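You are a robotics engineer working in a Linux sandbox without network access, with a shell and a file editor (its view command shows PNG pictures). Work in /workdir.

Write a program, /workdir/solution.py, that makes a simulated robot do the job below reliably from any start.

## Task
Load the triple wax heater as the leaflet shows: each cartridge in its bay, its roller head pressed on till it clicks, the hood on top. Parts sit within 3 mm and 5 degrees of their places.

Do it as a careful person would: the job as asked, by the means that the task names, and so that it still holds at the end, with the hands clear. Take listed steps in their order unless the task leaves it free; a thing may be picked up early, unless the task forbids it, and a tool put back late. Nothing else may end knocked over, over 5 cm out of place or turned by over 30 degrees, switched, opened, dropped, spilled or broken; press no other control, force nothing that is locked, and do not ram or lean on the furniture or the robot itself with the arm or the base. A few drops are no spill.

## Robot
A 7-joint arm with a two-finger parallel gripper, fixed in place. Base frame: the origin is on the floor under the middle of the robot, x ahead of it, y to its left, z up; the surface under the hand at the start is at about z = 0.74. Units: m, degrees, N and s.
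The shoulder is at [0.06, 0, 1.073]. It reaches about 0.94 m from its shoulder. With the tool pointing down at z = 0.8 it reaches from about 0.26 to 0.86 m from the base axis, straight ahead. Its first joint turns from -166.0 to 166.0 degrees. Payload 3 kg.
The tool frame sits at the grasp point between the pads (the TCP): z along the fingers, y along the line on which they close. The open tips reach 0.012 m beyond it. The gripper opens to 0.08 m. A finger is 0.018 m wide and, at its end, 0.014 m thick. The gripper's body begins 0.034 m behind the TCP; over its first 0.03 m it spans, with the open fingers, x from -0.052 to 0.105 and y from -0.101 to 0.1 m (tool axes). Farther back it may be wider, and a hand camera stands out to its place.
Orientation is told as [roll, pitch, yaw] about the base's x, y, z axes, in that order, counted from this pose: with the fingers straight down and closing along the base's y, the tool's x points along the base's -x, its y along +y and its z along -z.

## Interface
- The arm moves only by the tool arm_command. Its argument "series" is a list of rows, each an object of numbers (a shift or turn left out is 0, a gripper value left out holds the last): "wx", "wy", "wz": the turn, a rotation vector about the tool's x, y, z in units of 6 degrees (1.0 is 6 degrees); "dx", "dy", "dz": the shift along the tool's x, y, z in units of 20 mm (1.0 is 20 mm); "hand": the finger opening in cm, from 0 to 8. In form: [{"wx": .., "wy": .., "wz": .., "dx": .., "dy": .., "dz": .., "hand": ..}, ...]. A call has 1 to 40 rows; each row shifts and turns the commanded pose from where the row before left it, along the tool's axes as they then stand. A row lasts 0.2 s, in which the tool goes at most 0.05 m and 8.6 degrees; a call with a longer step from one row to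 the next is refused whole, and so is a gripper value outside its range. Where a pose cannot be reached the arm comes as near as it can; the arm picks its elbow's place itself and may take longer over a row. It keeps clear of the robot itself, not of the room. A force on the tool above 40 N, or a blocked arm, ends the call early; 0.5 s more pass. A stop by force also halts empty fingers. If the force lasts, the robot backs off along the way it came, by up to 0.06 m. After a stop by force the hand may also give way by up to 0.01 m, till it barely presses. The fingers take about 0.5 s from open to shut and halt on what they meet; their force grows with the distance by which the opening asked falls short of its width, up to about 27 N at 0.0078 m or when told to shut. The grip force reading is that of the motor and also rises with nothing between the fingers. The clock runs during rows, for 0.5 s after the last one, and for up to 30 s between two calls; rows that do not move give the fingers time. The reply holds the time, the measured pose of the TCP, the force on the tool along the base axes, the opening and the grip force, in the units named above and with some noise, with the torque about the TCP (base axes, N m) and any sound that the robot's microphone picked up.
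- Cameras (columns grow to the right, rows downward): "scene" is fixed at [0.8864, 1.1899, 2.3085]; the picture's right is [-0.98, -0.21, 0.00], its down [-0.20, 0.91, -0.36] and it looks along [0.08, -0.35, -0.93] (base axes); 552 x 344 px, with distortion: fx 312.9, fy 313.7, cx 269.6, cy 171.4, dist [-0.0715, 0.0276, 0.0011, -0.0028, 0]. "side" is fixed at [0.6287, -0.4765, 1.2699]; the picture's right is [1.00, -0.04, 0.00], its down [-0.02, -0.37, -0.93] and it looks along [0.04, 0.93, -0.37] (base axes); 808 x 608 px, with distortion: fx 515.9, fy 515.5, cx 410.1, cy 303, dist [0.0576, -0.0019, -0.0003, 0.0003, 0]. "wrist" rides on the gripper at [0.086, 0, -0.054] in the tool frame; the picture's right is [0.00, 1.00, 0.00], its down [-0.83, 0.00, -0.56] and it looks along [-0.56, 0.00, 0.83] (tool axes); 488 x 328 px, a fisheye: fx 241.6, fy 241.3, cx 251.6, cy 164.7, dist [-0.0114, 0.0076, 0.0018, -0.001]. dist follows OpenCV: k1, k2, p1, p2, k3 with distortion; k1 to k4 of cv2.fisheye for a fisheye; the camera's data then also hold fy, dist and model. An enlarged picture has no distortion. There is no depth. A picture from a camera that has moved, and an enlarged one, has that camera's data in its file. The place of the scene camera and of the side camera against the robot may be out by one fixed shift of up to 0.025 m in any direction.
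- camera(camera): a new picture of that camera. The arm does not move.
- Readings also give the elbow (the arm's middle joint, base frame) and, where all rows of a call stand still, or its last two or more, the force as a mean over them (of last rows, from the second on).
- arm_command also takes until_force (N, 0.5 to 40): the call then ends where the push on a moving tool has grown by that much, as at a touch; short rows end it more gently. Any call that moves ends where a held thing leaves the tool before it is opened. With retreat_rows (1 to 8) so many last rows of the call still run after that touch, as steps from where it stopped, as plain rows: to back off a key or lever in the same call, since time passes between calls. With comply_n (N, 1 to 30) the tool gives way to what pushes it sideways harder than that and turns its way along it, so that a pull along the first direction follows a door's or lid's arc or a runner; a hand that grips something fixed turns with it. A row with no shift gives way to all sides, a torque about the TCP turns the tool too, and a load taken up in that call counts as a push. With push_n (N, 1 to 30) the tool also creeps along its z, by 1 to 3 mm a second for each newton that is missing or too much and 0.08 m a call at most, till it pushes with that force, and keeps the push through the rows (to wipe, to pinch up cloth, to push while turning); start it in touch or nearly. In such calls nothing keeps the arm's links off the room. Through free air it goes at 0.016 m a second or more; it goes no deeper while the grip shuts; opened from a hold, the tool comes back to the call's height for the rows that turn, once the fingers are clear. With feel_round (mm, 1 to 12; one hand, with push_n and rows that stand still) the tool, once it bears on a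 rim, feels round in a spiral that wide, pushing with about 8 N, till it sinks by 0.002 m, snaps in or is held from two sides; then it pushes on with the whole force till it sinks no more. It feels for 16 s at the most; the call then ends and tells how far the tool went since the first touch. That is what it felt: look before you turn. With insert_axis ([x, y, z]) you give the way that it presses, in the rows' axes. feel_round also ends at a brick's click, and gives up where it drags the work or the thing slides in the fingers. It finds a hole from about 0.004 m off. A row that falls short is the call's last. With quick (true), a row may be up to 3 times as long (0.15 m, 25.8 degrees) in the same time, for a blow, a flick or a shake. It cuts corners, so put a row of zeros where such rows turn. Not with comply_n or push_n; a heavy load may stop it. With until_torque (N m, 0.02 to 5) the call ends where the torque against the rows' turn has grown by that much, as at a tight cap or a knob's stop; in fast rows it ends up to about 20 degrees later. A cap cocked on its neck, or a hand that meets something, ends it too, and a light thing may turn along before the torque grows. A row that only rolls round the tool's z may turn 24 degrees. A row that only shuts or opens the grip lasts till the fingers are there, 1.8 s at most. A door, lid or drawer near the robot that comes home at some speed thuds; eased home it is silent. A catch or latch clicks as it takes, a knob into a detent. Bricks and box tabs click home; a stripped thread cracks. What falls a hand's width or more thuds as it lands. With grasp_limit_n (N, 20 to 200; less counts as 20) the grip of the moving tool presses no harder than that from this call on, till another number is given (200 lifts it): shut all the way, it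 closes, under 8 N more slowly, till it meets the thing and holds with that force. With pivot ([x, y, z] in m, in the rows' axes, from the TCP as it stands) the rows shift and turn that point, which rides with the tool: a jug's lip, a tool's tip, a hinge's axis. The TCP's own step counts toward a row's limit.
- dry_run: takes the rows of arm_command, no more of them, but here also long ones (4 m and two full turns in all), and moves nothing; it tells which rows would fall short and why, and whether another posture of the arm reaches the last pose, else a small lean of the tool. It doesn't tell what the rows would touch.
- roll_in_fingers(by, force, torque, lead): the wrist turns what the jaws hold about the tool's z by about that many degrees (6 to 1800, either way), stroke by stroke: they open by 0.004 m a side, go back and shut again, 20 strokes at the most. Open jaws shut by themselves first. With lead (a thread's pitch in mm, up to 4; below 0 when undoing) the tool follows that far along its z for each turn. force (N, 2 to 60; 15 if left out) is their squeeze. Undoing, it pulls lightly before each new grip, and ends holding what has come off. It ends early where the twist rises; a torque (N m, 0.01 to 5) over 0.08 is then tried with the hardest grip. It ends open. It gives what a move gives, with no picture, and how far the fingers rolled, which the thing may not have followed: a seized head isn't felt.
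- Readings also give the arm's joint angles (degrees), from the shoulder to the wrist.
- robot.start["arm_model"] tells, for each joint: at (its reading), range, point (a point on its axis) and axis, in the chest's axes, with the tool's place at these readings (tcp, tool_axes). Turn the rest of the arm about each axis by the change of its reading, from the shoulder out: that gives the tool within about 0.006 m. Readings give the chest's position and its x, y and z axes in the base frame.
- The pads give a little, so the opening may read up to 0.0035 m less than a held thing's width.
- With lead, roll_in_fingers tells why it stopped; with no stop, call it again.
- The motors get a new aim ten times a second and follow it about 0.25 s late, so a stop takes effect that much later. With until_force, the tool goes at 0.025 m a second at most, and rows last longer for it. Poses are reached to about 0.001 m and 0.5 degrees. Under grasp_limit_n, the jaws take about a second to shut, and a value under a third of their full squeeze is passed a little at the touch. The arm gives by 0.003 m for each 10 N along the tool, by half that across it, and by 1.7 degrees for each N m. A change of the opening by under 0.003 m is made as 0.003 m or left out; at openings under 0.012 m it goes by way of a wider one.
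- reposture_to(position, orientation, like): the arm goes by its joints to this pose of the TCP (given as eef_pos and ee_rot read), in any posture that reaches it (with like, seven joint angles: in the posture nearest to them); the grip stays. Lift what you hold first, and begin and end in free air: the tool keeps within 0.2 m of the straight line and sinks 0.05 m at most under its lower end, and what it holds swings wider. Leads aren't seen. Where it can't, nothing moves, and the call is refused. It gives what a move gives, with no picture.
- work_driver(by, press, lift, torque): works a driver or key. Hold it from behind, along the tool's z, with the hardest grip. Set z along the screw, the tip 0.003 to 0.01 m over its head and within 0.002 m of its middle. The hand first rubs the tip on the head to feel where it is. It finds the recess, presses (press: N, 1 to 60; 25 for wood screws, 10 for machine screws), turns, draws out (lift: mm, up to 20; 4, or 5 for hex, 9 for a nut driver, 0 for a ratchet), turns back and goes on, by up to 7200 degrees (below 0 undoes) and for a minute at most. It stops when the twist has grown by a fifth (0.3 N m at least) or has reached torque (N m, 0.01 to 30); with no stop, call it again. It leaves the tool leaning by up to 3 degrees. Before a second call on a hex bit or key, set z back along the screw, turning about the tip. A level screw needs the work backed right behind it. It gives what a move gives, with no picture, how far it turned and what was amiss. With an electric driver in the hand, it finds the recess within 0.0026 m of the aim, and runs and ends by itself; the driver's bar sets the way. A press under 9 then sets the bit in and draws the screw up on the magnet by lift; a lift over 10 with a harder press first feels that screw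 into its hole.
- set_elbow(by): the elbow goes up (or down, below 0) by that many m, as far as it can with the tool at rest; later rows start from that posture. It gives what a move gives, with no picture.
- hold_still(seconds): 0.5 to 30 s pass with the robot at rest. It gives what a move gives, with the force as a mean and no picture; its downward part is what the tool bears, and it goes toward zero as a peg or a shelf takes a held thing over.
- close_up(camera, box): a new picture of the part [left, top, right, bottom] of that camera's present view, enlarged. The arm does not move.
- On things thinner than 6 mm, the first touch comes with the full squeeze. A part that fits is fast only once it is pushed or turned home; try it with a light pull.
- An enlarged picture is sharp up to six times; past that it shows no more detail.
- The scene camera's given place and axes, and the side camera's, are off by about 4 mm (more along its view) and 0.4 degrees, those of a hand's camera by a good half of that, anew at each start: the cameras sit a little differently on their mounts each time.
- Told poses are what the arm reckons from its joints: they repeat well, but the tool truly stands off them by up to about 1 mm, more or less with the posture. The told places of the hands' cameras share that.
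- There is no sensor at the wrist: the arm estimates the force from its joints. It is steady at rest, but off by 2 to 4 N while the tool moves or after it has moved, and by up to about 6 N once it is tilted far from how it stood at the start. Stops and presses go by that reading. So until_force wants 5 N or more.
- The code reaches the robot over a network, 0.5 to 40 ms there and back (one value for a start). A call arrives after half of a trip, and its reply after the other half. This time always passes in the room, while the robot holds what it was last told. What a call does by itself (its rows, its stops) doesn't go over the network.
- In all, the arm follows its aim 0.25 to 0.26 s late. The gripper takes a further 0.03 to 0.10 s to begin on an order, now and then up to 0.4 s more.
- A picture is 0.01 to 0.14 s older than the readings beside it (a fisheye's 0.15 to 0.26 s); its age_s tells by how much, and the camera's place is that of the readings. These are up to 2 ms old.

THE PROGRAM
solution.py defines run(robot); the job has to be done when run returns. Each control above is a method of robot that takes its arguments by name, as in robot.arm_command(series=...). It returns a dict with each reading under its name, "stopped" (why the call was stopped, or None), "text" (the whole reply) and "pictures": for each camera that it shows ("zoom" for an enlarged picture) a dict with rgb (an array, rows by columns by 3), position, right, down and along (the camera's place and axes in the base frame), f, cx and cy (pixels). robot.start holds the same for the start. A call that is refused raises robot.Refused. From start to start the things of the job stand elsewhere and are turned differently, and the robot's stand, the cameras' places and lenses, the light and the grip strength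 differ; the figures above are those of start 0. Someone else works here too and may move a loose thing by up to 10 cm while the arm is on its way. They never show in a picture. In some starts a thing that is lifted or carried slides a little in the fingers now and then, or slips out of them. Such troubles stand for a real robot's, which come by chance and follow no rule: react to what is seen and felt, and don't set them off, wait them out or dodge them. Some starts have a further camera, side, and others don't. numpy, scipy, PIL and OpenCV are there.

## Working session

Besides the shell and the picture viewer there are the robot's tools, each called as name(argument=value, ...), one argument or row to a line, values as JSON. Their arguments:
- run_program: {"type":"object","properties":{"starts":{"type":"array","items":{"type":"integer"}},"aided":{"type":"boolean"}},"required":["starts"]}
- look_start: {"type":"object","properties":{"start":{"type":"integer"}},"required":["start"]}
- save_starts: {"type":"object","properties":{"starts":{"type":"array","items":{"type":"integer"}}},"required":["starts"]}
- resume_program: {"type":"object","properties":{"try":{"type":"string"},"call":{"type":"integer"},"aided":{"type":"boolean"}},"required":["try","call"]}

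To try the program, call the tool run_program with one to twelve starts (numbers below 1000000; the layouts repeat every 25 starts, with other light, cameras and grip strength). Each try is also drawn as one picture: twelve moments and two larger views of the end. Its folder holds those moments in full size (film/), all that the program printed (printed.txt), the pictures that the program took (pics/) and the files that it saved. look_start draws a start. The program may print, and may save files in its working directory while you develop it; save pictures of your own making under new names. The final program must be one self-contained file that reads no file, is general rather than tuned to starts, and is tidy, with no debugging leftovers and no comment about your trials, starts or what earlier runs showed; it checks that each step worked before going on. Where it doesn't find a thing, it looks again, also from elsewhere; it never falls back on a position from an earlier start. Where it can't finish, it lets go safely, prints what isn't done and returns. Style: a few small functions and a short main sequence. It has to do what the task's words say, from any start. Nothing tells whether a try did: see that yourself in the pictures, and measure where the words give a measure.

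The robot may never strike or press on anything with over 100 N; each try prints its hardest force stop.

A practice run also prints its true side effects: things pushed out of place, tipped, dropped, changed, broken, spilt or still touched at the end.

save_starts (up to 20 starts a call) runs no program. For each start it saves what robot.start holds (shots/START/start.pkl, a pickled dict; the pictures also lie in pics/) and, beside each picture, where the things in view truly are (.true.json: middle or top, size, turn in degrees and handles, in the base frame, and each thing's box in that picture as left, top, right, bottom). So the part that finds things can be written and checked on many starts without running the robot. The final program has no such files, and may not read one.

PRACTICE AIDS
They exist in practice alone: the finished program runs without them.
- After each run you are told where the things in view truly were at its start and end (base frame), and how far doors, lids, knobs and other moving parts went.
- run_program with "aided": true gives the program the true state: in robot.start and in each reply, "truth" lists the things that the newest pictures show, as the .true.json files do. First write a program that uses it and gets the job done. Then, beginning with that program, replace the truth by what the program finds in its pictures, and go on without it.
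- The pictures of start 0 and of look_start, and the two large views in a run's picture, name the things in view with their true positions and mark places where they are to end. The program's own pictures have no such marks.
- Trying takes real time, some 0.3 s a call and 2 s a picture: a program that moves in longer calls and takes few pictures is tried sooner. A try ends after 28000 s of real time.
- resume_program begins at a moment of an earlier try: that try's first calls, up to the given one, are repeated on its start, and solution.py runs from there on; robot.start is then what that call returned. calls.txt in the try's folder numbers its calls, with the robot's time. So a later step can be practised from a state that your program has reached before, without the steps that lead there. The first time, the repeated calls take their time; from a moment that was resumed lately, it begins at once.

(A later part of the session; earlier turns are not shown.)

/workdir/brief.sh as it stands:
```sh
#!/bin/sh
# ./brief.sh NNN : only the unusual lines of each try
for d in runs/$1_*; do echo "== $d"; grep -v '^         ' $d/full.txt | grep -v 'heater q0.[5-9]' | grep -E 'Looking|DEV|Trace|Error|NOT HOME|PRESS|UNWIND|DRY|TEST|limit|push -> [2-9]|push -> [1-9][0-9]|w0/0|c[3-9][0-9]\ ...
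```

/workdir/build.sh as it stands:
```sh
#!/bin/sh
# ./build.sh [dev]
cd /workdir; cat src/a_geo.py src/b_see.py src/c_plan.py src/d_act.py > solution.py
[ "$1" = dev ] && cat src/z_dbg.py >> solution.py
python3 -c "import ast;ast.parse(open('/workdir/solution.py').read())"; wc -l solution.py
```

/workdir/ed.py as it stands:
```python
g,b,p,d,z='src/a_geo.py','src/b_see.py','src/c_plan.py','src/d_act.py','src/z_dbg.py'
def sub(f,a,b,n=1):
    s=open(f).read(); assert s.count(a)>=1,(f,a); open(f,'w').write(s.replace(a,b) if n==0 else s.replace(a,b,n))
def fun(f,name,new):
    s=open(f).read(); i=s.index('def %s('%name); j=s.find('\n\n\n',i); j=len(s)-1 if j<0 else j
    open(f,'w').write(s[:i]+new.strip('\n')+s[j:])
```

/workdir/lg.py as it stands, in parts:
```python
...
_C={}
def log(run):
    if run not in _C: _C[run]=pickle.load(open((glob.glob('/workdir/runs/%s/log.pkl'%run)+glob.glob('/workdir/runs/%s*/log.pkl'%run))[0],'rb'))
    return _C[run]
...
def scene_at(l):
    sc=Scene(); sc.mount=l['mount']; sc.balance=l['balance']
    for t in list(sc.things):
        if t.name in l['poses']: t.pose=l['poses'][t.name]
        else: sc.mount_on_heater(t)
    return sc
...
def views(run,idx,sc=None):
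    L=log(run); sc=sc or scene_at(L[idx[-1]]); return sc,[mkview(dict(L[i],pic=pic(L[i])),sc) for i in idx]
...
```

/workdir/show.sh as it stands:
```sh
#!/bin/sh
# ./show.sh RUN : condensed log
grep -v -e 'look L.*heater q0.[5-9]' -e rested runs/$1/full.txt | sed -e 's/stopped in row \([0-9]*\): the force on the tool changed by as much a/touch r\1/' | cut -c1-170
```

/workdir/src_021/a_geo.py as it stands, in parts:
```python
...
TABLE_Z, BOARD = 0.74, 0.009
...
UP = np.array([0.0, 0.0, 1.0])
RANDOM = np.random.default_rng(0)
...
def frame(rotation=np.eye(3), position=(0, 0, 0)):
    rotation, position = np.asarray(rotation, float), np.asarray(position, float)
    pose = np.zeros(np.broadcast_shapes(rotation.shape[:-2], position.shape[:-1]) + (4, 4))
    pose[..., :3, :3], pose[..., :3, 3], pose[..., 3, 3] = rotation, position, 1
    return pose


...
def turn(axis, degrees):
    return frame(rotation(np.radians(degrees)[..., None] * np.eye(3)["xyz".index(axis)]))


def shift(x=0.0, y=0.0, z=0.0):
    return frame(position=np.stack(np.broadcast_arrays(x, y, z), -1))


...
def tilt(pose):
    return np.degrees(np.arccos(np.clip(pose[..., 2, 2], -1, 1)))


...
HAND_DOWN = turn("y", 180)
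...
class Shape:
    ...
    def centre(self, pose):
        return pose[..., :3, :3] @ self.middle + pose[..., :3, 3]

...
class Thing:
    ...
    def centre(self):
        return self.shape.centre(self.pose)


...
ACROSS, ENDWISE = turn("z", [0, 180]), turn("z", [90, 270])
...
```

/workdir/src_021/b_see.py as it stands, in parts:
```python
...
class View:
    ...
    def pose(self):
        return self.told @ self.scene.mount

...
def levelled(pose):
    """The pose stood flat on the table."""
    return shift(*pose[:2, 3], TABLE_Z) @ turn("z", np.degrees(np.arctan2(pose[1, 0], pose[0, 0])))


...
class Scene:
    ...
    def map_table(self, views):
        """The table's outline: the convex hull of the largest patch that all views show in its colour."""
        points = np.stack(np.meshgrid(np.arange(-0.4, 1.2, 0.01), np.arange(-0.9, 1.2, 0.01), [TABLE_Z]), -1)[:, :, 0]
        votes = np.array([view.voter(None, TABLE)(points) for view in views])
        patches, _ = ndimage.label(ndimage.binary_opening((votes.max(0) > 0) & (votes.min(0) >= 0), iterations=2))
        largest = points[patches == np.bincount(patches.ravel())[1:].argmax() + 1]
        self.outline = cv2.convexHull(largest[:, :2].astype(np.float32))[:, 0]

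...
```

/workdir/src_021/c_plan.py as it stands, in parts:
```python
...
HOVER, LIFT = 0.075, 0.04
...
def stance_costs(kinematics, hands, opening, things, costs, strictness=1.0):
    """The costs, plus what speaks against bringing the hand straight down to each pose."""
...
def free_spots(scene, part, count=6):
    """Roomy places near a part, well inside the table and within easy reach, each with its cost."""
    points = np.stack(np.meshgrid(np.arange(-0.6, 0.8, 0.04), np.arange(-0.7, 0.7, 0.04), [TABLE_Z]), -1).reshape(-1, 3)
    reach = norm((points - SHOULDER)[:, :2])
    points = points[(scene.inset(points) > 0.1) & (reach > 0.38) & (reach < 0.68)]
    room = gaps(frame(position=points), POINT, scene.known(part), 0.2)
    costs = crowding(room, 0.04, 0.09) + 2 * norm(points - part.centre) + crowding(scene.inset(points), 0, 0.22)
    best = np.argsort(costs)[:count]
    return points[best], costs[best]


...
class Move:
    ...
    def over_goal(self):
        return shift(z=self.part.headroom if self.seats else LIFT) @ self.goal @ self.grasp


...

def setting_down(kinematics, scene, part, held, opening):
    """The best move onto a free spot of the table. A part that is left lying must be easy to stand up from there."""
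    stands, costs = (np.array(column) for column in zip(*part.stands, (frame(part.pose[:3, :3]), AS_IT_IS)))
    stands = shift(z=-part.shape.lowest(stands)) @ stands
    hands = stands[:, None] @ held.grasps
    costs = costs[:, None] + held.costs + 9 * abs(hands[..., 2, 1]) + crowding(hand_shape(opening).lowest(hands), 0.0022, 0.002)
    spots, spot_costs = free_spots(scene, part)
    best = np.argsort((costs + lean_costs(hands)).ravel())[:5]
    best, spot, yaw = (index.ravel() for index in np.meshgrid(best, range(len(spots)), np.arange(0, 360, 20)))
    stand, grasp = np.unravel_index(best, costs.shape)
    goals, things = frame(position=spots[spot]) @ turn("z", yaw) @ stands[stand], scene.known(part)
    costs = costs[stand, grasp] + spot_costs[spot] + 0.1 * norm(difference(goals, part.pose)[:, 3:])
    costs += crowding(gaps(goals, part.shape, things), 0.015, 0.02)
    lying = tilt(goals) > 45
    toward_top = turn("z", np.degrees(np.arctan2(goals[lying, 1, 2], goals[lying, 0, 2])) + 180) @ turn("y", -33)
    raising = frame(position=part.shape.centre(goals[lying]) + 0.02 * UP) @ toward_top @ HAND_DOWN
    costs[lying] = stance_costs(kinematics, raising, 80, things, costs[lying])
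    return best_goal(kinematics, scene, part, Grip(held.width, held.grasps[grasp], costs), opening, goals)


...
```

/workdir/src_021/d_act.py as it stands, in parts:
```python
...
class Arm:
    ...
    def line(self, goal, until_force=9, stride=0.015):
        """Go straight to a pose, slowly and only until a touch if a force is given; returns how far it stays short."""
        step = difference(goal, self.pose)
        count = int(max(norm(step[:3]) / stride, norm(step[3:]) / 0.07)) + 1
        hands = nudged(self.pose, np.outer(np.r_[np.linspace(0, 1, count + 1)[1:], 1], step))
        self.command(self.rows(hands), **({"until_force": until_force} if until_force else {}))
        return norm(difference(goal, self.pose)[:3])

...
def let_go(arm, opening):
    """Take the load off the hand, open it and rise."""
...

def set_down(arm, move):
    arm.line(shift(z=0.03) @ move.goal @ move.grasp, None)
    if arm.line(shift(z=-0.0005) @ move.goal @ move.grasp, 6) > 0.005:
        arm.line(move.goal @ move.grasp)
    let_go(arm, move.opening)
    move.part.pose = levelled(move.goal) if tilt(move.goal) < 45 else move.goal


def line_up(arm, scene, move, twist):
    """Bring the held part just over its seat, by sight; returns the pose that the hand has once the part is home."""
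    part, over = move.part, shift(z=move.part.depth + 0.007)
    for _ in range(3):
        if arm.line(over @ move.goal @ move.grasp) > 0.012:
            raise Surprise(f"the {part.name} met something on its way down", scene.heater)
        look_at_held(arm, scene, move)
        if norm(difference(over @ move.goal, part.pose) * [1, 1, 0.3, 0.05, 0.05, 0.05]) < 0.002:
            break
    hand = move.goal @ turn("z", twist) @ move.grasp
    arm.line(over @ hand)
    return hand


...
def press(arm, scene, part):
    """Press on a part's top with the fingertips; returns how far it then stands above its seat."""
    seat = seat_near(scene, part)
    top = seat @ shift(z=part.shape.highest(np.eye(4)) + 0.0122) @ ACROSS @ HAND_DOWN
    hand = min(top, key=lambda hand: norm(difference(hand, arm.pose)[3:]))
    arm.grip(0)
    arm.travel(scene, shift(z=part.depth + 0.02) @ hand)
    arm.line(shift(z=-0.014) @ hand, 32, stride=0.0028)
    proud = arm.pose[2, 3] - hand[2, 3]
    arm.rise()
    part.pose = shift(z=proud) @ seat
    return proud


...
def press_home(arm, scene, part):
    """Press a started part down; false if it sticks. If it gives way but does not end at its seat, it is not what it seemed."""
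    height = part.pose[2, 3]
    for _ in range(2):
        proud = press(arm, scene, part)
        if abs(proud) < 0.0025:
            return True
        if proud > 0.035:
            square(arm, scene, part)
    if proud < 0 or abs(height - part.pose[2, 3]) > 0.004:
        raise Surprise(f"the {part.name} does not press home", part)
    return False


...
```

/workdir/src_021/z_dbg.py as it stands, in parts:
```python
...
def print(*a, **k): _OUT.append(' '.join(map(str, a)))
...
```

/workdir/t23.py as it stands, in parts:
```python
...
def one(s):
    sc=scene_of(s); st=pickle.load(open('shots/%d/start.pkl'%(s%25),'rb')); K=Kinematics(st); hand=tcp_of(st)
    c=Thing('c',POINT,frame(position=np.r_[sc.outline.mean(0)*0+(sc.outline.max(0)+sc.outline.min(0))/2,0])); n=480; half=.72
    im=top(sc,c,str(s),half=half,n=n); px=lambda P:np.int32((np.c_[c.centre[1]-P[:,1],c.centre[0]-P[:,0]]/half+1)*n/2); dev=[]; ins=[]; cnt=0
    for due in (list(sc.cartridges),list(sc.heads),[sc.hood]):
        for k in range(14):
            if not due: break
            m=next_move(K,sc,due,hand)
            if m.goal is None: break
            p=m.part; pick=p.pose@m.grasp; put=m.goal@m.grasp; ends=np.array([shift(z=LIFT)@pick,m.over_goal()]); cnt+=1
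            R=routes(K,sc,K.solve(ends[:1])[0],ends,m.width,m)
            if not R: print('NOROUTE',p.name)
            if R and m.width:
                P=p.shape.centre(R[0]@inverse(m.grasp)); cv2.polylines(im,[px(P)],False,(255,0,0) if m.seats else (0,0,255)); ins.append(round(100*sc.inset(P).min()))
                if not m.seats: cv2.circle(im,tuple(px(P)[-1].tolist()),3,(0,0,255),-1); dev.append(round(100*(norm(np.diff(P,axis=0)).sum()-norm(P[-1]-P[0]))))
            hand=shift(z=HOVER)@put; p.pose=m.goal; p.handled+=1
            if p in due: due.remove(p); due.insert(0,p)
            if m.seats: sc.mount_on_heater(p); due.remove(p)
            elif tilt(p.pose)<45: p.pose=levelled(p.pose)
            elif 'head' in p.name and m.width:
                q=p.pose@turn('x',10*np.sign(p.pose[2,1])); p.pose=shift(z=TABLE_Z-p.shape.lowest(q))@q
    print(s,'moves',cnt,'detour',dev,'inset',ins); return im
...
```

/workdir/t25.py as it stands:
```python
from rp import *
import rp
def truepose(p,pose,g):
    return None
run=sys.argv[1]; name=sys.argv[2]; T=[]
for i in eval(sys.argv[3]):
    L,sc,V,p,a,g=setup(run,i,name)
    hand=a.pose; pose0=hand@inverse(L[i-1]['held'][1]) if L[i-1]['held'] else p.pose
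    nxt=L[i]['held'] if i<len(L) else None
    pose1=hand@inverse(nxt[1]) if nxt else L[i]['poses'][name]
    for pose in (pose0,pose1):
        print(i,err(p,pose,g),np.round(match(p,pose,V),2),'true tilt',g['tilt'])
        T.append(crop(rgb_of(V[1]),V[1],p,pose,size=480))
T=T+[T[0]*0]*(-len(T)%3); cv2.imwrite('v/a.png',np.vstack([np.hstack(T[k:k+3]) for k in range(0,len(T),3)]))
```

```bash
cd /workdir && ./show.sh 021_start83 | grep -v '^         ' | grep -E 'TAKE|Looking|SEATED|let go' | tail -32 | cut -c1-140; ./show.sh 021_start85 | grep -v '^         ' | grep -E 'TAKE|Looking|SEATED' | tail -32| cut -c1-140; ./brief.sh 021 | grep -v 'err(' | head -60
```

```text
[ 782] TAKE #517 narrow head t0 c8.6 w54/74 l9>9 t0 [0.4  0.58] q [  49.   42.   11.   92.   -1.   52. -132.]
[ 798]    let go #528 off [-0.2  0.3 -0.1] [0.1 0.  0.1] [-0.6, 2.9, 2.1]
[ 803] TAKE #534 narrow head t0 c8.6 w54/74 l9>9 t0 [0.4  0.58] q [  49.   42.   11.   92.   -1.   52. -132.]
[ 818]    let go #545 off [-0.4  0.1  0.2] [0.  0.  0.1] [-1.0, 2.1, -0.7]
[ 822] TAKE #551 narrow head t0 c8.6 w54/74 l9>9 t0 [0.4  0.58] q [  48.   42.   12.   92.   -2.   52. -132.]
[ 838]    let go #562 off [-0.   0.1 -0.3] [ 0.  -0.1  0.1] [-0.2, 0.9, -0.1]
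[ 843] TAKE #568 narrow head t0 c8.6 w54/74 l9>9 t0 [0.4  0.58] q [  49.   42.   11.   92.   -1.   53. -132.]
[ 858]    let go #579 off [-0.4 -0.5  0.1] [-0.1  0.  -0.4] [-0.8, 3.0, 0.3]
[ 863] TAKE #585 narrow head t0 c8.6 w54/74 l9>9 t0 [0.4  0.58] q [  48.   43.   12.   92.   -2.   53. -131.]
[ 878]    let go #596 off [-0.3  0.2  0.1] [-0.1 -0.1 -0.3] [-1.0, 1.9, 3.4]
[ 883] TAKE #602 narrow head t0 c8.6 w54/74 l9>9 t0 [0.4  0.58] q [  48.   42.   12.   92.   -2.   52. -132.]
[ 898]    let go #613 off [0.5 0.2 0.3] [-0.  -0.1 -0.1] [0.5, 0.9, -0.5]
[ 903] TAKE #619 narrow head t0 c8.6 w54/74 l9>9 t0 [0.4  0.58] q [  49.   42.   11.   92.   -1.   52. -132.]
[ 920]    let go #630 off [-0.1  0.2 -0.1] [0.  0.  0.1] [-1.0, 2.4, 0.8]
[ 924] TAKE #636 narrow head t0 c8.6 w54/74 l9>9 t0 [0.4  0.58] q [  48.   43.   12.   92.   -2.   52. -131.]
[ 939]    let go #647 off [ 0.6  0.4 -0.1] [ 0.  -0.1 -0.4] [0.8, 1.6, 1.0]
[ 944] TAKE #653 narrow head t0 c8.6 w54/74 l9>9 t0 [0.4  0.58] q [  48.   43.   12.   92.   -2.   53. -131.]
[ 960]    let go #664 off [ 0.2  0.1 -0.2] [0.  0.1 0.1] [0.5, 2.5, 1.9]
[ 965] TAKE #670 narrow head t0 c8.6 w54/74 l9>9 t0 [0.4  0.58] q [  48.   42.   12.   92.   -2.   52. -132.]
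[ 980]    let go #681 off [-0.3 -0.2  0.5] [ 0.1  0.1 -0.1] [0.6, 1.9, 3.6]
[ 985] TAKE #687 narrow head t0 c8.6 w54/74 l9>9 t0 [0.4  0.58] q [  49.   42.   11.   92.   -1.   52. -132.]
[1001]    let go #698 off [0.2 0.5 0.3] [ 0.1  0.2 -0.3] [2.0, 3.6, -1.5]
[1006] TAKE #704 narrow head t0 c8.6 w54/74 l9>9 t0 [0.4  0.58] q [  48.   42.   12.   92.   -2.   52. -131.]
[1022]    let go #715 off [-0.5 -0.2  0.3] [ 0.   0.1 -0.3] [-0.9, 1.6, -0.5]
[1027] TAKE #721 narrow head t0 c8.6 w54/74 l9>9 t0 [0.4  0.58] q [  48.   42.   12.   92.   -1.   52. -132.]
[1042]    let go #732 off [-0.3 -0.4 -0. ] [0.  0.1 0.4] [0.0, 2.6, -0.6]
[1047] TAKE #738 narrow head t0 c8.6 w54/74 l9>9 t0 [0.4  0.58] q [  48.   42.   12.   92.   -2.   52. -131.]
[1062]    let go #749 off [ 0.4  0.2 -0. ] [ 0.1 -0.1 -0.2] [-1.6, 2.3, 0.1]
[1067] TAKE #755 narrow head t0 c8.6 w54/74 l9>9 t0 [0.4  0.58] q [  48.   42.   12.   92.   -2.   52. -131.]
[1082]    let go #766 off [-0.1  0.1 -0.1] [ 0.2  0.1 -0.1] [-0.4, 2.3, 1.6]
[1087] TAKE #772 narrow head t0 c8.6 w54/74 l9>9 t0 [0.4  0.58] q [  49.   42.   11.   92.   -1.   52. -132.]
[1104]    let go #783 off [-0.1  0.2  0.2] [-0.1 -0.1  0.2] [-0.9, 2.7, 1.7]
[ 269] TAKE #151 rose cartridge t0 c0.8 w25/45 l3>3 SEAT q [ 71.  32.  10.  98.  -9.  53. -35.]
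[ 325] SEATED rose cartridge
[ 332] TAKE #183 aloe cartridge t0 c7.8 w56/76 l21>21 t0 [0.2  0.66] q [ 74.  57.  16.  63.  -7.  43. -21.]
[ 364] TAKE #202 aloe cartridge t0 c0.9 w25/45 l3>3 SEAT q [80. 34. -2. 94.  1. 54. -3.]
[ 397] SEATED aloe cartridge
[ 404] TAKE #226 wide head t89 c19.5 w54/74 l26>36 t27 [0.6  0.22] q [ 35.  54. -15.  69.  10.  82.  -8.]
[ 437] TAKE #244 wide head t0 c1.4 w24/44 l3>3 SEAT q [ 34.  29. -12. 118.   8.  37. -23.]
[ 469] SEATED wide head
[ 487] TAKE #272 narrow head t90 c14.0 w54/74 l51>36 t3 [0.44 0.46] q [ 92.  70. -64. 113. -29. -33. -94.]
[ 515] TAKE #290 narrow head t0 c9.3 w54/74 l18>18 t0 [0.44 0.46] q [  48.   27.    0.  121.   55.   29. -110.]
[ 537] TAKE #307 narrow head t0 c9.0 w54/74 l12>12 t0 [0.44 0.46] q [  53.   30.   -4.  114.   22.   40. -118.]
[ 558] TAKE #324 narrow head t0 c9.0 w54/74 l12>12 t0 [0.44 0.46] q [  52.   30.   -4.  114.   22.   41. -118.]
[ 580] TAKE #341 narrow head t0 c9.0 w54/74 l12>12 t0 [0.44 0.46] q [  52.   30.   -4.  114.   22.   41. -118.]
[ 601] TAKE #358 narrow head t0 c9.0 w54/74 l12>12 t0 [0.44 0.46] q [  52.   30.   -3.  114.   22.   41. -118.]
[ 621] TAKE #375 narrow head t0 c9.0 w54/74 l12>12 t0 [0.44 0.46] q [  52.   30.   -3.  115.   21.   40. -118.]
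[ 641] TAKE #392 narrow head t0 c9.0 w54/74 l12>12 t0 [0.44 0.46] q [  51.   30.   -3.  114.   20.   40. -117.]
[ 662] TAKE #409 narrow head t0 c9.0 w54/74 l12>12 t0 [0.44 0.46] q [  50.   30.   -2.  114.   20.   40. -117.]
[ 683] TAKE #426 narrow head t0 c9.0 w54/74 l12>12 t0 [0.44 0.46] q [  50.   30.   -2.  114.   20.   40. -117.]
[ 705] TAKE #443 narrow head t0 c9.0 w54/74 l12>12 t0 [0.44 0.46] q [  50.   30.   -2.  114.   20.   40. -117.]
[ 726] TAKE #460 narrow head t0 c9.0 w54/74 l12>12 t0 [0.44 0.46] q [  50.   30.   -2.  114.   20.   40. -117.]
[ 747] TAKE #477 narrow head t0 c9.0 w54/74 l12>12 t0 [0.44 0.46] q [  50.   30.   -2.  114.   20.   40. -117.]
[ 769] TAKE #494 narrow head t0 c9.0 w54/74 l12>12 t0 [0.44 0.46] q [  50.   30.   -2.  114.   20.   40. -117.]
[ 793] TAKE #512 narrow head t0 c9.0 w54/74 l12>12 t0 [0.44 0.46] q [  50.   30.   -2.  114.   20.   40. -117.]
[ 815] TAKE #529 narrow head t0 c9.0 w54/74 l12>12 t0 [0.44 0.46] q [  50.   30.   -2.  114.   19.   40. -117.]
[ 836] TAKE #546 narrow head t0 c9.0 w54/74 l12>12 t0 [0.44 0.46] q [  49.   30.   -1.  114.   19.   40. -117.]
[ 857] TAKE #563 narrow head t0 c9.0 w54/74 l12>12 t0 [0.44 0.46] q [  49.   30.   -1.  114.   19.   40. -117.]
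[ 879] TAKE #580 narrow head t0 c9.0 w54/74 l12>12 t0 [0.44 0.46] q [  49.   30.   -0.  114.   19.   40. -117.]
[ 899] TAKE #597 narrow head t0 c9.0 w54/74 l12>12 t0 [0.44 0.46] q [  49.   30.   -1.  114.   19.   40. -117.]
[ 921] TAKE #614 narrow head t0 c9.0 w54/74 l12>12 t0 [0.44 0.46] q [  49.   30.   -1.  114.   19.   40. -116.]
[ 942] TAKE #631 narrow head t0 c9.0 w54/74 l12>12 t0 [0.44 0.46] q [  48.   30.   -0.  114.   19.   40. -117.]
[ 964] TAKE #648 narrow head t0 c9.0 w54/74 l12>12 t0 [0.44 0.46] q [  49.   30.   -0.  114.   19.   40. -116.]
[ 985] TAKE #665 narrow head t0 c9.0 w54/74 l12>12 t0 [0.44 0.46] q [  49.   30.   -0.  114.   19.   40. -116.]
== runs/021_start80
[ 553]    seat L102 medium head True q0.72 0.69 dz 1.5 click True
The heater is loaded.
== runs/021_start81
[ 467]    push -> 4.9
[ 469]    seat L89 wide head False q0.66 0.63 dz 7.7 click False
[ 479]    PRESS -> 0.0
Looking again: the medium head slipped out of the fingers.
Looking again: the medium head slipped out of the fingers.
[ 665] TAKE #377 medium head t118 c47.7 w24/33 l38>38 t118 [0.44 0.26] q [  18.    8.   -4.  150. -118.   23.  -33.]
Looking again: the medium head slipped out of the fingers.
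[ 820]   #467 ['heard: snap'] stopped in row 10: the force on the tool passed its limit at [-1.2, -1.5, 2.6]
[ 869]    push -> 7.4
The heater is loaded.
== runs/021_start82
Looking again: the medium head slipped out of the fingers.
The heater is loaded.
== runs/021_start83
Looking again: the aloe cartridge is not as expected.
Looking again: the aloe cartridge slipped out of the fingers.
Looking again: the aloe cartridge slipped out of the fingers.
Looking again: the aloe cartridge slipped out of the fingers.
Looking again: the aloe cartridge slipped out of the fingers.
[ 676]   #426 [] stopped in row 3: the force on the tool passed its limit at  [-2.0, 3.0, -1.0]
Not installed: hood, medium head, narrow head, wide head.
== runs/021_start84
Looking again: the honey cartridge slipped out of the fingers.
Looking again: the honey cartridge slipped out of the fingers.
Looking again: the honey cartridge slipped out of the fingers.
The heater is loaded.
== runs/021_start85
Looking again: the rose cartridge is not as expected.
[ 298]    push -> 34.9
[ 314]    PRESS -> 13.9
[ 325]    PRESS -> 1.5
[ 614]   #369 [] stopped in row 4: the force on the tool passed its limit at  [0.6, 0.0, 1.7]
[ 698]   #437 [] stopped in row 4: the force on the tool passed its limit at  [1.4, -0.5, 1.5]
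Not installed: hood, medium head, narrow head.
== runs/021_start86
[ 243]   #145 [] stopped in row 4: the force on the tool passed its limit at  [0.4, 0.0, -2.2]
The heater is loaded.
== runs/021_start87
The heater is loaded.
```

```bash
cd /workdir && for s in "83 #426" "85 #369" "85 #437" "86 #145" "81 #467"; do set -- $s; echo "== $s"; grep -v '^         ' runs/021_start$1/full.txt | grep -B5 -A2 "$2 " | cut -c1-150; grep -E "^ *${2#\#}\b" runs/021_start$1/calls.txt | cut -c1-300; done; head -3 runs/021_start83/calls.txt | cut -c1-300; grep -h 'passed its limit' runs/01[89]*/full.txt runs/020*/full.txt | wc -l
```

```text
== 83 #426
[ 656]    let go #409 off [ 0.   0.6 -0.1] [ 0.3 -0.1 -0.1] [-0.7, 1.5, 1.4]
[ 662]    look L128 #415 narrow head q0.81 0.87 d0.2mm 0.1deg err(1.0 1.2 0.5 y0.1 t0.0)
[ 662] TAKE #415 narrow head t0 c8.6 w54/74 l9>9 t0 [0.4  0.58] q [  50.   42.   10.   92.    0.   52. -133.]
[ 673]    holds 53 31.7
[ 674]    look L130 #424 narrow head q0.77 0.94 d0.4mm 0.1deg err(1.9 0.7 0.2 y0.7 t0.1)
[ 676]   #426 [] stopped in row 3: the force on the tool passed its limit at  [-2.0, 3.0, -1.0]
[ 678]    let go #426 off [-0.5  0.  -0.1] [-0.2  0.2 -0. ] [-2.0, 3.0, -1.0]
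[ 683]    look L132 #432 narrow head q0.82 0.89 d0.5mm 0.2deg err(1.5 1.2 0.5 y-0.2 t0.0)
[ 683] TAKE #432 narrow head t0 c8.6 w54/74 l9>9 t0 [0.4  0.58] q [  49.   42.   11.   92.   -1.   53. -132.]
426 678.0 s arm_command
== 85 #369
[ 596]    let go #352 off [-0.7 -0.4  0.8] [0.  0.3 0.3] [1.6, 0.0, 4.4]
[ 601]    look L113 #358 narrow head q0.83 0.89 d1.2mm 0.4deg err(0.2 1.0 0.5 y-0.6 t0.0)
[ 601] TAKE #358 narrow head t0 c9.0 w54/74 l12>12 t0 [0.44 0.46] q [  52.   30.   -3.  114.   22.   41. -118.]
[ 610]    holds 53 35.3
[ 612]    look L115 #367 narrow head q0.78 0.95 d1.1mm 0.0deg err(0.8 0.2 1.1 y0.2 t0.3)
[ 614]   #369 [] stopped in row 4: the force on the tool passed its limit at  [0.6, 0.0, 1.7]
[ 616]    let go #369 off [0.2 0.3 0.6] [ 0.   0.3 -0.1] [0.6, 0.0, 1.7]
[ 621]    look L117 #375 narrow head q0.85 0.89 d1.1mm 0.1deg err(0.3 1.2 0.5 y0.1 t0.0)
[ 621] TAKE #375 narrow head t0 c9.0 w54/74 l12>12 t0 [0.44 0.46] q [  52.   30.   -3.  115.   21.   40. -118.]
369 615.7 s arm_command
== 85 #437
[ 678]    let go #420 off [-0.8  0.1  0.7] [ 0.   0.1 -0.1] [1.4, -0.2, 1.8]
[ 683]    look L129 #426 narrow head q0.85 0.87 d0.5mm 1.2deg err(0.0 0.5 0.5 y-0.1 t0.0)
[ 683] TAKE #426 narrow head t0 c9.0 w54/74 l12>12 t0 [0.44 0.46] q [  50.   30.   -2.  114.   20.   40. -117.]
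[ 694]    holds 53 34.9
[ 696]    look L131 #435 narrow head q0.78 0.95 d1.2mm 0.0deg err(1.0 0.2 0.8 y-0.0 t0.1)
[ 698]   #437 [] stopped in row 4: the force on the tool passed its limit at  [1.4, -0.5, 1.5]
[ 700]    let go #437 off [0.9 0.8 0.6] [ 0.   0.1 -0. ] [1.4, -0.5, 1.5]
[ 705]    look L133 #443 narrow head q0.84 0.87 d0.9mm 0.0deg err(0.4 1.3 0.5 y0.0 t0.0)
[ 705] TAKE #443 narrow head t0 c9.0 w54/74 l12>12 t0 [0.44 0.46] q [  50.   30.   -2.  114.   20.   40. -117.]
437 699.7 s arm_command
== 86 #145
[ 219] SEATED aloe cartridge
[ 227]    look L57 #134 wide head q0.82 0.88 d0.2mm 0.7deg err(-0.7 -0.7 0.0 y-0.0 t-0.1)
[ 227] TAKE #134 wide head t110 c25.1 w54/74 l10>20 t100 [0.64 0.18] q [27. 44. -1. 90. -1. 37.  7.]
[ 238]    holds 54 35.1
[ 242]    look L59 #143 wide head q-0.03 0.93 d1.8mm 0.0deg err(0.0 0.2 -0.8 y-0.5 t-0.2)
[ 243]   #145 [] stopped in row 4: the force on the tool passed its limit at  [0.4, 0.0, -2.2]
[ 245]    let go #145 off [ 0.2  0.3 -1. ] [ 0.3 -0.   0.2] [0.4, 0.0, -2.2]
[ 260]    look L61 #152 wide head q0.74 0.93 d2.5mm 11.3deg err(0.0 -1.2 0.3 y-0.4 t1.3)
[ 260] TAKE #152 wide head t111 c15.1 w54/74 l36>57 t18 [0.64 0.18] q [  -6.   47.   20.   86.    8.   75. -142.]
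145 245.3 s arm_command
== 81 #467
[ 806]    holds 24 42.4
[ 812]    look L138 #462 medium head q0.59 0.88 d0.4mm 0.1deg err(0.0 0.3 -0.5 y-0.4 t0.2)
[ 812]    look L138 #462 heater q0.69 0.90 d0.9mm 0.1deg err(0.2 -0.2 0.6 y-0.8 t0.0)
[ 816]    look L140 #465 medium head q0.59 0.87 d0.7mm 0.0deg err(-0.3 0.9 0.1 y0.2 t0.2)
[ 816]    look L140 #465 heater q0.66 0.90 d0.3mm 0.0deg err(0.3 0.1 0.6 y-0.7 t0.0)
[ 820]   #467 ['heard: snap'] stopped in row 10: the force on the tool passed its limit at [-1.2, -1.5, 2.6]
[ 822]    push -> -0.7
[ 822]    let go #467 off [ 0.4 -0.3 -0.7] [ 0.3 -0.1 -0.1] [-1.2, -1.5, 2.6]
[ 825]    look L142 #471 heater q0.66 0.88 d0.3mm 0.1deg err(0.2 -0.2 0.6 y-0.7 t0.0)
[ 825]    seat L142 medium head True q0.69 0.80 dz -0.6 click True
467 822.4 s arm_command
1 0.2 s dry_run
2 5.6 s arm_command
3 5.6 s camera
5
```

```bash
cd /workdir && ./show.sh 021_start85 | grep -v '^         ' | sed -n 1,45p | cut -c1-150; ./show.sh 021_start83 | grep -v '^         ' | grep -B3 'not as expected' | cut -c1-150; cat t_mv.py | head -40; cat t_plan.py
```

```text
[  96] survey #60 mount [-1.4 -2.2  2.2 -0.1 -0.1 -0.2]
[ 119]    look L34 #65 honey cartridge q0.85 0.90 d1.0mm 0.2deg err(0.1 -0.1 0.0 y0.0 t0.0)
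[ 119] TAKE #65 honey cartridge t0 c4.8 w25/45 l18>18 SEAT q [ 64.  65.  20.  44.  -2.  64. -64.]
[ 129]    holds 25 35.2
[ 134]    look L36 #74 honey cartridge q0.80 0.91 d2.3mm 0.1deg err(1.4 0.9 1.4 y-0.2 t-0.6)
[ 138]    look L38 #77 honey cartridge q0.79 0.91 d0.6mm 0.1deg err(1.4 0.9 1.3 y-0.1 t-0.7)
[ 140]   #79 [] stopped in row 34: the force on the tool changed by as much  [0.5, -4.5, 4.6]
[ 148]    push -> 0.6
[ 148]    let go #79 off [2.6 0.5 0.6] [-0.1 -0.4  0. ] [0.5, -4.5, 4.6]
[ 151]    seat L40 honey cartridge True q0.77 0.85 dz -0.1 click False
[ 151] SEATED honey cartridge
[ 157]    look L42 #88 rose cartridge q0.87 0.84 d0.4mm 0.4deg err(-0.2 1.3 0.7 y0.3 t0.1)
[ 157] TAKE #88 rose cartridge t90 c24.3 w56/76 l9>9 t90 [0.16 0.66] q [ 64.  57.  20.  69. -10.  58. -96.]
[ 168]    holds 56 34.9
[ 177]    look L44 #97 rose cartridge q0.79 0.94 d2.0mm 0.2deg err(-1.8 0.9 0.6 y0.3 t0.1)
[ 179]   #99 [] touch r4 [0.0, -0.1, 0.6]
[ 181]    let go #99 off [ 0.4  1.2 -0.7] [ 0.1 -0.2  0.1] [0.0, -0.1, 0.6]
[ 193]    look L46 #105 rose cartridge q0.88 0.90 d0.9mm 0.3deg err(-0.0 0.3 0.7 y-0.3 t-0.1)
[ 193] TAKE #105 rose cartridge t90 c9.7 w56/76 l18>72 t0 [0.2  0.66] q [  51.   52.   27.   81.   -6.   60. -116.]
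[ 202]    holds 56 34.6
[ 209]    look L48 #114 rose cartridge q0.79 0.92 d6.7mm 9.6deg err(5.6 4.2 4.6 y-0.2 t9.5)
[ 212]   #116 [] touch r4 [0.7, -0.2, 0.7]
[ 214]    let go #116 off [ 0.8 -0.5  4.3] [-0.3 -0.2 -0.1] [0.7, -0.2, 0.7]
[ 225]    look L50 #123 rose cartridge q0.31 0.27 d9.9mm 16.2deg err(8.0 -0.6 -0.2 y-16.2 t0.1)
Looking again: the rose cartridge is not as expected.
[ 261] survey #146 mount [-1.4 -2.2  2.2 -0.1 -0.1 -0.2]
[ 269]    look L59 #151 rose cartridge q0.80 0.89 d0.9mm 0.1deg err(-0.7 0.2 0.0 y-0.4 t0.0)
[ 269] TAKE #151 rose cartridge t0 c0.8 w25/45 l3>3 SEAT q [ 71.  32.  10.  98.  -9.  53. -35.]
[ 279]    holds 25 35.1
[ 285]    look L61 #160 rose cartridge q0.82 0.85 d1.1mm 0.1deg err(-1.4 0.3 0.5 y0.2 t0.1)
[ 290]    look L63 #163 rose cartridge q0.83 0.81 d0.2mm 0.1deg err(-1.2 0.8 0.8 y0.2 t0.1)
[ 293]   #165 [] stopped in row 23: the force on the tool changed by as much  [0.9, 0.0, 1.3]
[ 298]    push -> 34.9
[ 298]    let go #165 off [ 2.3  1.  34.9] [ 0.1 -0.5  0.6] [0.9, 0.0, 1.3]
[ 301]    seat L65 rose cartridge False q0.79 0.77 dz 46.6 click False
[ 305]   #173 [] stopped in row 35: the force on the tool changed by as much  [0.3, -0.7, 1.8]
[ 314]    PRESS -> 13.9
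[ 325]    PRESS -> 1.5
[ 325] SEATED rose cartridge
[ 332]    look L67 #183 aloe cartridge q0.82 0.91 d1.9mm 1.1deg err(-0.1 0.1 0.0 y-0.1 t0.0)
[ 332] TAKE #183 aloe cartridge t0 c7.8 w56/76 l21>21 t0 [0.2  0.66] q [ 74.  57.  16.  63.  -7.  43. -21.]
[ 343]    holds 56 35.1
[ 347]    look L69 #192 aloe cartridge q0.76 0.94 d1.1mm 0.1deg err(0.5 -0.1 0.5 y-0.1 t0.1)
[ 351]    let go #194 off [-0.3  0.5  0.7] [-0.1 -0.  -0.1] [0.8, -0.8, 2.9]
[ 357] elbow [40.9, 41.8, 39.2, 95.4, -5.2, 52.9, -94.2] -> [56.6, 36.2, 20.2, 95.4, 11.5, 53.3, -104.0] None
[ 179] TAKE #108 aloe cartridge t90 c11.4 w56/76 l18>72 t0 [0.04 0.66] q [ 81.  40.   8. 105.  -7.  18.  -2.]
[ 189]    holds 56 31.4
[ 196]    look L51 #117 aloe cartridge q0.12 0.34 d25.6mm 0.1deg err(5.2 1.3 13.0 y-1.0 t-6.6)
Looking again: the aloe cartridge is not as expected.
from t_plan import *
GOOD=[25,26,27,28,29,31,32,33,35,39,41,46]
def case(s,k):
    rng=np.random.default_rng(1000*s+k); sc=scene_of(s); st=pickle.load(open('shots/%d/start.pkl'%(s%25),'rb')); K=Kinematics(st); hand=tcp_of(st)
    parts=sc.cartridges+sc.heads+[sc.hood]; p=parts[k%7]; grp=[g for g in (sc.cartridges,sc.heads,[sc.hood]) if p in g][0]
    for q in parts[:parts.index(grp[0])]+[g for g in grp if g is not p and rng.random()<.6]: sc.mount_on_heater(q)
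    if p in sc.heads: rests=[turn('x',a) for a in (0,90,-90,110,-110,120,-120)]+[turn('y',90),turn('y',-121)]
    elif p in sc.cartridges: rests=[turn('x',90),turn('x',-90),turn('y',90),turn('x',0)]
    else: rests=[turn('x',0),turn('x',90)]
    rest=rests[rng.integers(len(rests))]; mode=(k//7)%3
    for _ in range(2000):
        if mode==0: pose=frame(position=rng.uniform(.03,.1)*turn('z',rng.uniform(0,360))[:3,0])@p.pose
        else:
            c=sc.heater.centre if mode==1 else (p.centre+sc.heater.centre)/2
            pose=shift(*(c[:2]+rng.uniform(-.2,.2,2)))@turn('z',rng.uniform(0,360))@rest; pose=shift(z=TABLE_Z-p.shape.lowest(pose))@pose
        if mode==0 and gaps(shift(z=-.006)@pose[None],p.shape,sc.fixtures)[0]>0: pose=shift(z=TABLE_Z-p.shape.lowest(pose))@pose
        if mode==1 and gaps(pose[None],p.shape,[sc.heater],.1)[0]>.07: continue
        if gaps(shift(z=.002)@pose[None],p.shape,sc.known(p))[0]>0 and sc.inset(p.shape.centre(pose))>.04 and norm((p.shape.centre(pose)-SHOULDER)[:2])<.87: break
    else: return None
    p.pose=pose; return sc,K,hand,p
def trial(a):
    s,k=a; c=case(s,k)
    if not c: return
    sc,K,hand,p=c; out='(%d,%d) %s t%.0f r%.2f:'%(s,k,p.name,tilt(p.pose),norm((p.centre-SHOULDER)[:2])); kinds=[]; t0=time.process_time()
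    for n in range(8):
        m=next_move(K,sc,[p],hand)
        if m.goal is None: return 'NONE '+out+' '.join(kinds)
        kinds.append(('seat' if m.seats else 'drag' if m.width==0 and hand_shape(0).lowest(m.part.pose@m.grasp)>m.part.centre[2]+.008 else 'nudge' if m.width==0 else 'up' if tilt(m.goal)<45 else 'put')+('' if m.part is p else '('+m.part.name+')'))
        if m.seats or (m.part is p and m.width and tilt(m.goal)<45): break
        if m.width==0: m.part.mishaps.append(m.part.pose@m.grasp)
        m.part.pose=m.goal; m.part.handled+=1
        if m.part in sc.heads and m.width and abs(tilt(m.goal)-100)<1:
            q=m.goal@turn('x',10*np.sign(m.goal[2,1])); m.part.pose=shift(z=TABLE_Z-p.shape.lowest(q))@q
    else: out='LOOP '+out
    return out+' '.join(kinds)+' %.0fs'%(time.process_time()-t0)
if __name__=='__main__':
    from multiprocessing import Pool
    jobs=eval(sys.argv[1]); jobs=[(s,k) for s in GOOD for k in jobs] if isinstance(jobs,range) else jobs
    R=[r for r in Pool(2).map(trial,jobs,2) if r]
    for r in R:
import os; os.environ['OMP_NUM_THREADS']=os.environ['OPENBLAS_NUM_THREADS']='1'
from dev import *
def scene_of(s):
    F=pickle.load(open('fits/%d.pkl'%s,'rb')); sc=Scene(); sc.outline=F['outline']
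    for t in sc.things: t.pose=F['poses'][t.name]
    return sc
def one(s):
    sc=scene_of(s); st=pickle.load(open('shots/%d/start.pkl'%(s%25),'rb')); K=Kinematics(st); hand=tcp_of(st); out=['== %d'%s]; T0=time.time(); n=0
    for due in (list(sc.cartridges),list(sc.heads),[sc.hood]):
        for k in range(14):
            if not due: break
            m=next_move(K,sc,due,hand); n+=1
            if m.goal is None: out.append('NONE '+str([p.name for p in due])); break
            p=m.part; pick=p.pose@m.grasp; put=m.goal@m.grasp; ends=shift(z=LIFT+p.depth*m.seats*np.array([0,1]))@np.array([pick,put])
            R0=routes(K,sc,K.solve(hand[None])[0],np.array([hand,shift(z=HOVER)@pick]),m.opening,None)
            R=routes(K,sc,K.solve(ends[:1])[0],ends,m.width,m)
            if R: ins=sc.inset(p.shape.centre(R[0]@inverse(m.grasp))); out.append('[in%.0f h%.0f]'%(ins.min()*100,(p.shape.lowest(R[0]@inverse(m.grasp)).max()-TABLE_Z)*100))
            if not(m.seats and m.cost<4): out.append('%s t%.0f c%.0f w%d l%.0f>%.0f %s%s'%(p.name[:4],tilt(p.pose),m.cost,m.width,tilt(pick@HAND_DOWN),tilt(put@HAND_DOWN),'SEAT' if m.seats else 't%.0f'%tilt(m.goal),'' if R and R0 else ' NOROUTE'))
            hand=shift(z=HOVER)@put; p.pose=m.goal; p.handled+=1
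            if p in due: due.remove(p); due.insert(0,p)
            if m.seats: sc.mount_on_heater(p); due.remove(p)
            elif tilt(p.pose)<30: p.pose=levelled(p.pose)
            elif 'head' in p.name and m.width:
                q=p.pose@turn('x',10*np.sign(p.pose[2,1])); p.pose=shift(z=TABLE_Z-p.shape.lowest(q))@q
    print(' | '.join(out),'n%d %.0fs'%(n,time.time()-T0),flush=True)
if __name__=='__main__':
    from multiprocessing import Pool
    Pool(2).map(one,eval(sys.argv[1]),1)
```

```bash
cd /workdir && cat > t31.py <<'E'
# fits/<100+layout>.pkl from the first survey of logged runs
from lg import *
import lg
done=set()
for run in sorted((os.path.basename(os.path.dirname(f)) for f in glob.glob('runs/0[12]*/full.txt')),reverse=True):
    k=int(run.split('start')[1])%25
    if k in done or run=='019_start69' or not os.path.exists('runs/%s/log.pkl'%run): continue
    try:
        L=log(run); n=next(i for i in range(8,len(L)) if L[i]['tag']!='close_up'); P=L[n]['poses']
        if any(v is None for v in P.values()) or len(P)<11: print('skip',run); continue
        sc,V=views(run,[0,1,2,3],scene_at(L[n])); [setattr(t,'pose',None) for t in sc.things]; sc.map_table(V)
        pickle.dump(dict(poses=P,outline=sc.outline),open('fits/%d.pkl'%(100+k),'wb')); done.add(k)
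    except Exception as e: print(run,e)
    lg._C.clear()
print(sorted(set(range(25))-done))
E
python3 t31.py
python3 - <<'E'
from ed import *
sub(b,'''    return shift(*pose[:2, 3], TABLE_Z) @ turn("z", np.degrees(np.arctan2(pose[1, 0], pose[0, 0])))''',
'''    return shift(pose[..., 0, 3], pose[..., 1, 3], TABLE_Z) @ turn("z", np.degrees(np.arctan2(pose[..., 1, 0], pose[..., 0, 0])))''')
sub(p,'''    lying = tilt(goals) > 45
    toward_top = turn("z", np.degrees(np.arctan2(goals[lying, 1, 2], goals[lying, 0, 2])) + 180) @ turn("y", -33)
    raising = frame(position=part.shape.centre(goals[lying]) + 0.02 * UP) @ toward_top @ HAND_DOWN
    costs[lying] = stance_costs(kinematics, raising, 80, things, costs[lying])
''','''    costs = retaking_costs(kinematics, part, goals, things, costs)
''')
sub(p,'''def setting_down(kinematics, scene, part, held, opening):
    """The best move onto a free spot of the table. A part that is left lying must be easy to stand up from there."""
''','''def retaking_costs(kinematics, part, goals, things, costs):
    """The costs, plus what speaks against taking a part up again from each goal: to seat it, or to stand it up if it lies."""
    lying, option = tilt(goals) > 45, part.grips[0]
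    toward_top = turn("z", np.degrees(np.arctan2(goals[:, 1, 2], goals[:, 0, 2])) + 180) @ turn("y", -33)
    slanted = frame(position=part.shape.centre(goals) + 0.02 * UP) @ toward_top @ HAND_DOWN
    from_above = levelled(goals) @ ACROSS[:, None] @ option.grasps[np.argmin(option.costs + tilt(option.grasps @ HAND_DOWN))]
    ways = [(slanted, 80, lying)] + [(hands, option.width + 20, ~lying) for hands in from_above]
    return np.min([stance_costs(kinematics, hands, opening, things, np.where(applies, costs, np.inf))
                   for hands, opening, applies in ways], 0)


def setting_down(kinematics, scene, part, held, opening):
    """The best move onto a free spot of the table."""
''')
sub(p,'''    """Roomy places near a part, well inside the table and within easy reach, each with its cost."""''',
'''    """Roomy places near a part, well inside the table and within easy reach, with costs that vary once it is much handled."""''')
sub(p,'''    best = np.argsort(costs)[:count]
    return points[best], costs[best]''','''    costs += RANDOM.random(len(costs)) * max(part.handled - 3, 0) / 2
    best = np.argsort(costs)[:count]
    return points[best], costs[best]''')
fun(d,'set_down','''
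def set_down(arm, move):
    hand = move.goal @ move.grasp
    arm.line(shift(z=0.03) @ hand, None)
    arm.line(shift(z=0.004) @ hand)
    arm.line(shift(z=-0.0005) @ hand, 6, stride=0.002)
    let_go(arm, move.opening)
    move.part.pose = levelled(move.goal) if tilt(move.goal) < 45 else move.goal
''')
sub(d,"arm.line(shift(z=-0.014) @ hand, 32, stride=0.0028)","arm.line(shift(z=-0.015) @ hand, 34, stride=0.0024)")
sub(d,'''    for _ in range(2):
        proud = press(''','''    for _ in range(3):
        proud = press(''')
sub('t_plan.py',"ends=shift(z=LIFT+p.depth*m.seats*np.array([0,1]))@np.array([pick,put])","ends=np.array([shift(z=LIFT)@pick,m.over_goal()])")
sub('t_plan.py',"            if R: ins=","            if 0: ins=")
E
./build.sh dev; python3 t25.py 021_start85 "rose cartridge" "[48]"; cp v/a.png v/b.png; python3 t25.py 021_start83 "aloe cartridge" "[51]"; python3 -c "
import cv2,numpy as np
cv2.imwrite('v/a.png',np.hstack([cv2.imread('v/b.png')[:,:960],cv2.imread('v/a.png')[:,:480]]))"
```

```text
[19]
1747 solution.py
48 [ 0.3  1.6  1.1 -0.2  0.1] [0.69 0.78] true tilt 0
48 [  0.   2. -38.  -0.   0.] [0.43 0.27] true tilt 0
51 [ 6.1  3.2 38.5 -1.  -6.7] [-0.27  0.33] true tilt 7Traceback (most recent call last):
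  File "/workdir/t25.py", line 12, in <module>
    print(i,err(p,pose,g),np.round(match(p,pose,V),2),'true tilt',g['tilt'])
            ~~~^^^^^^^^^^
  File "/workdir/lg.py", line 22, in err
    c=pose@np.r_[0,0,g['size'][2]/2,1]; yaw=np.degrees(np.arctan2(pose[1,0],pose[0,0]))
      ~~~~^~~~~~~~~~~~~~~~~~~~~~~~~~~~
ValueError: matmul: Input operand 0 does not have enough dimensions (has 0, gufunc core with signature (n?,k),(k,m?)->(n?,m?) requires 1)
```

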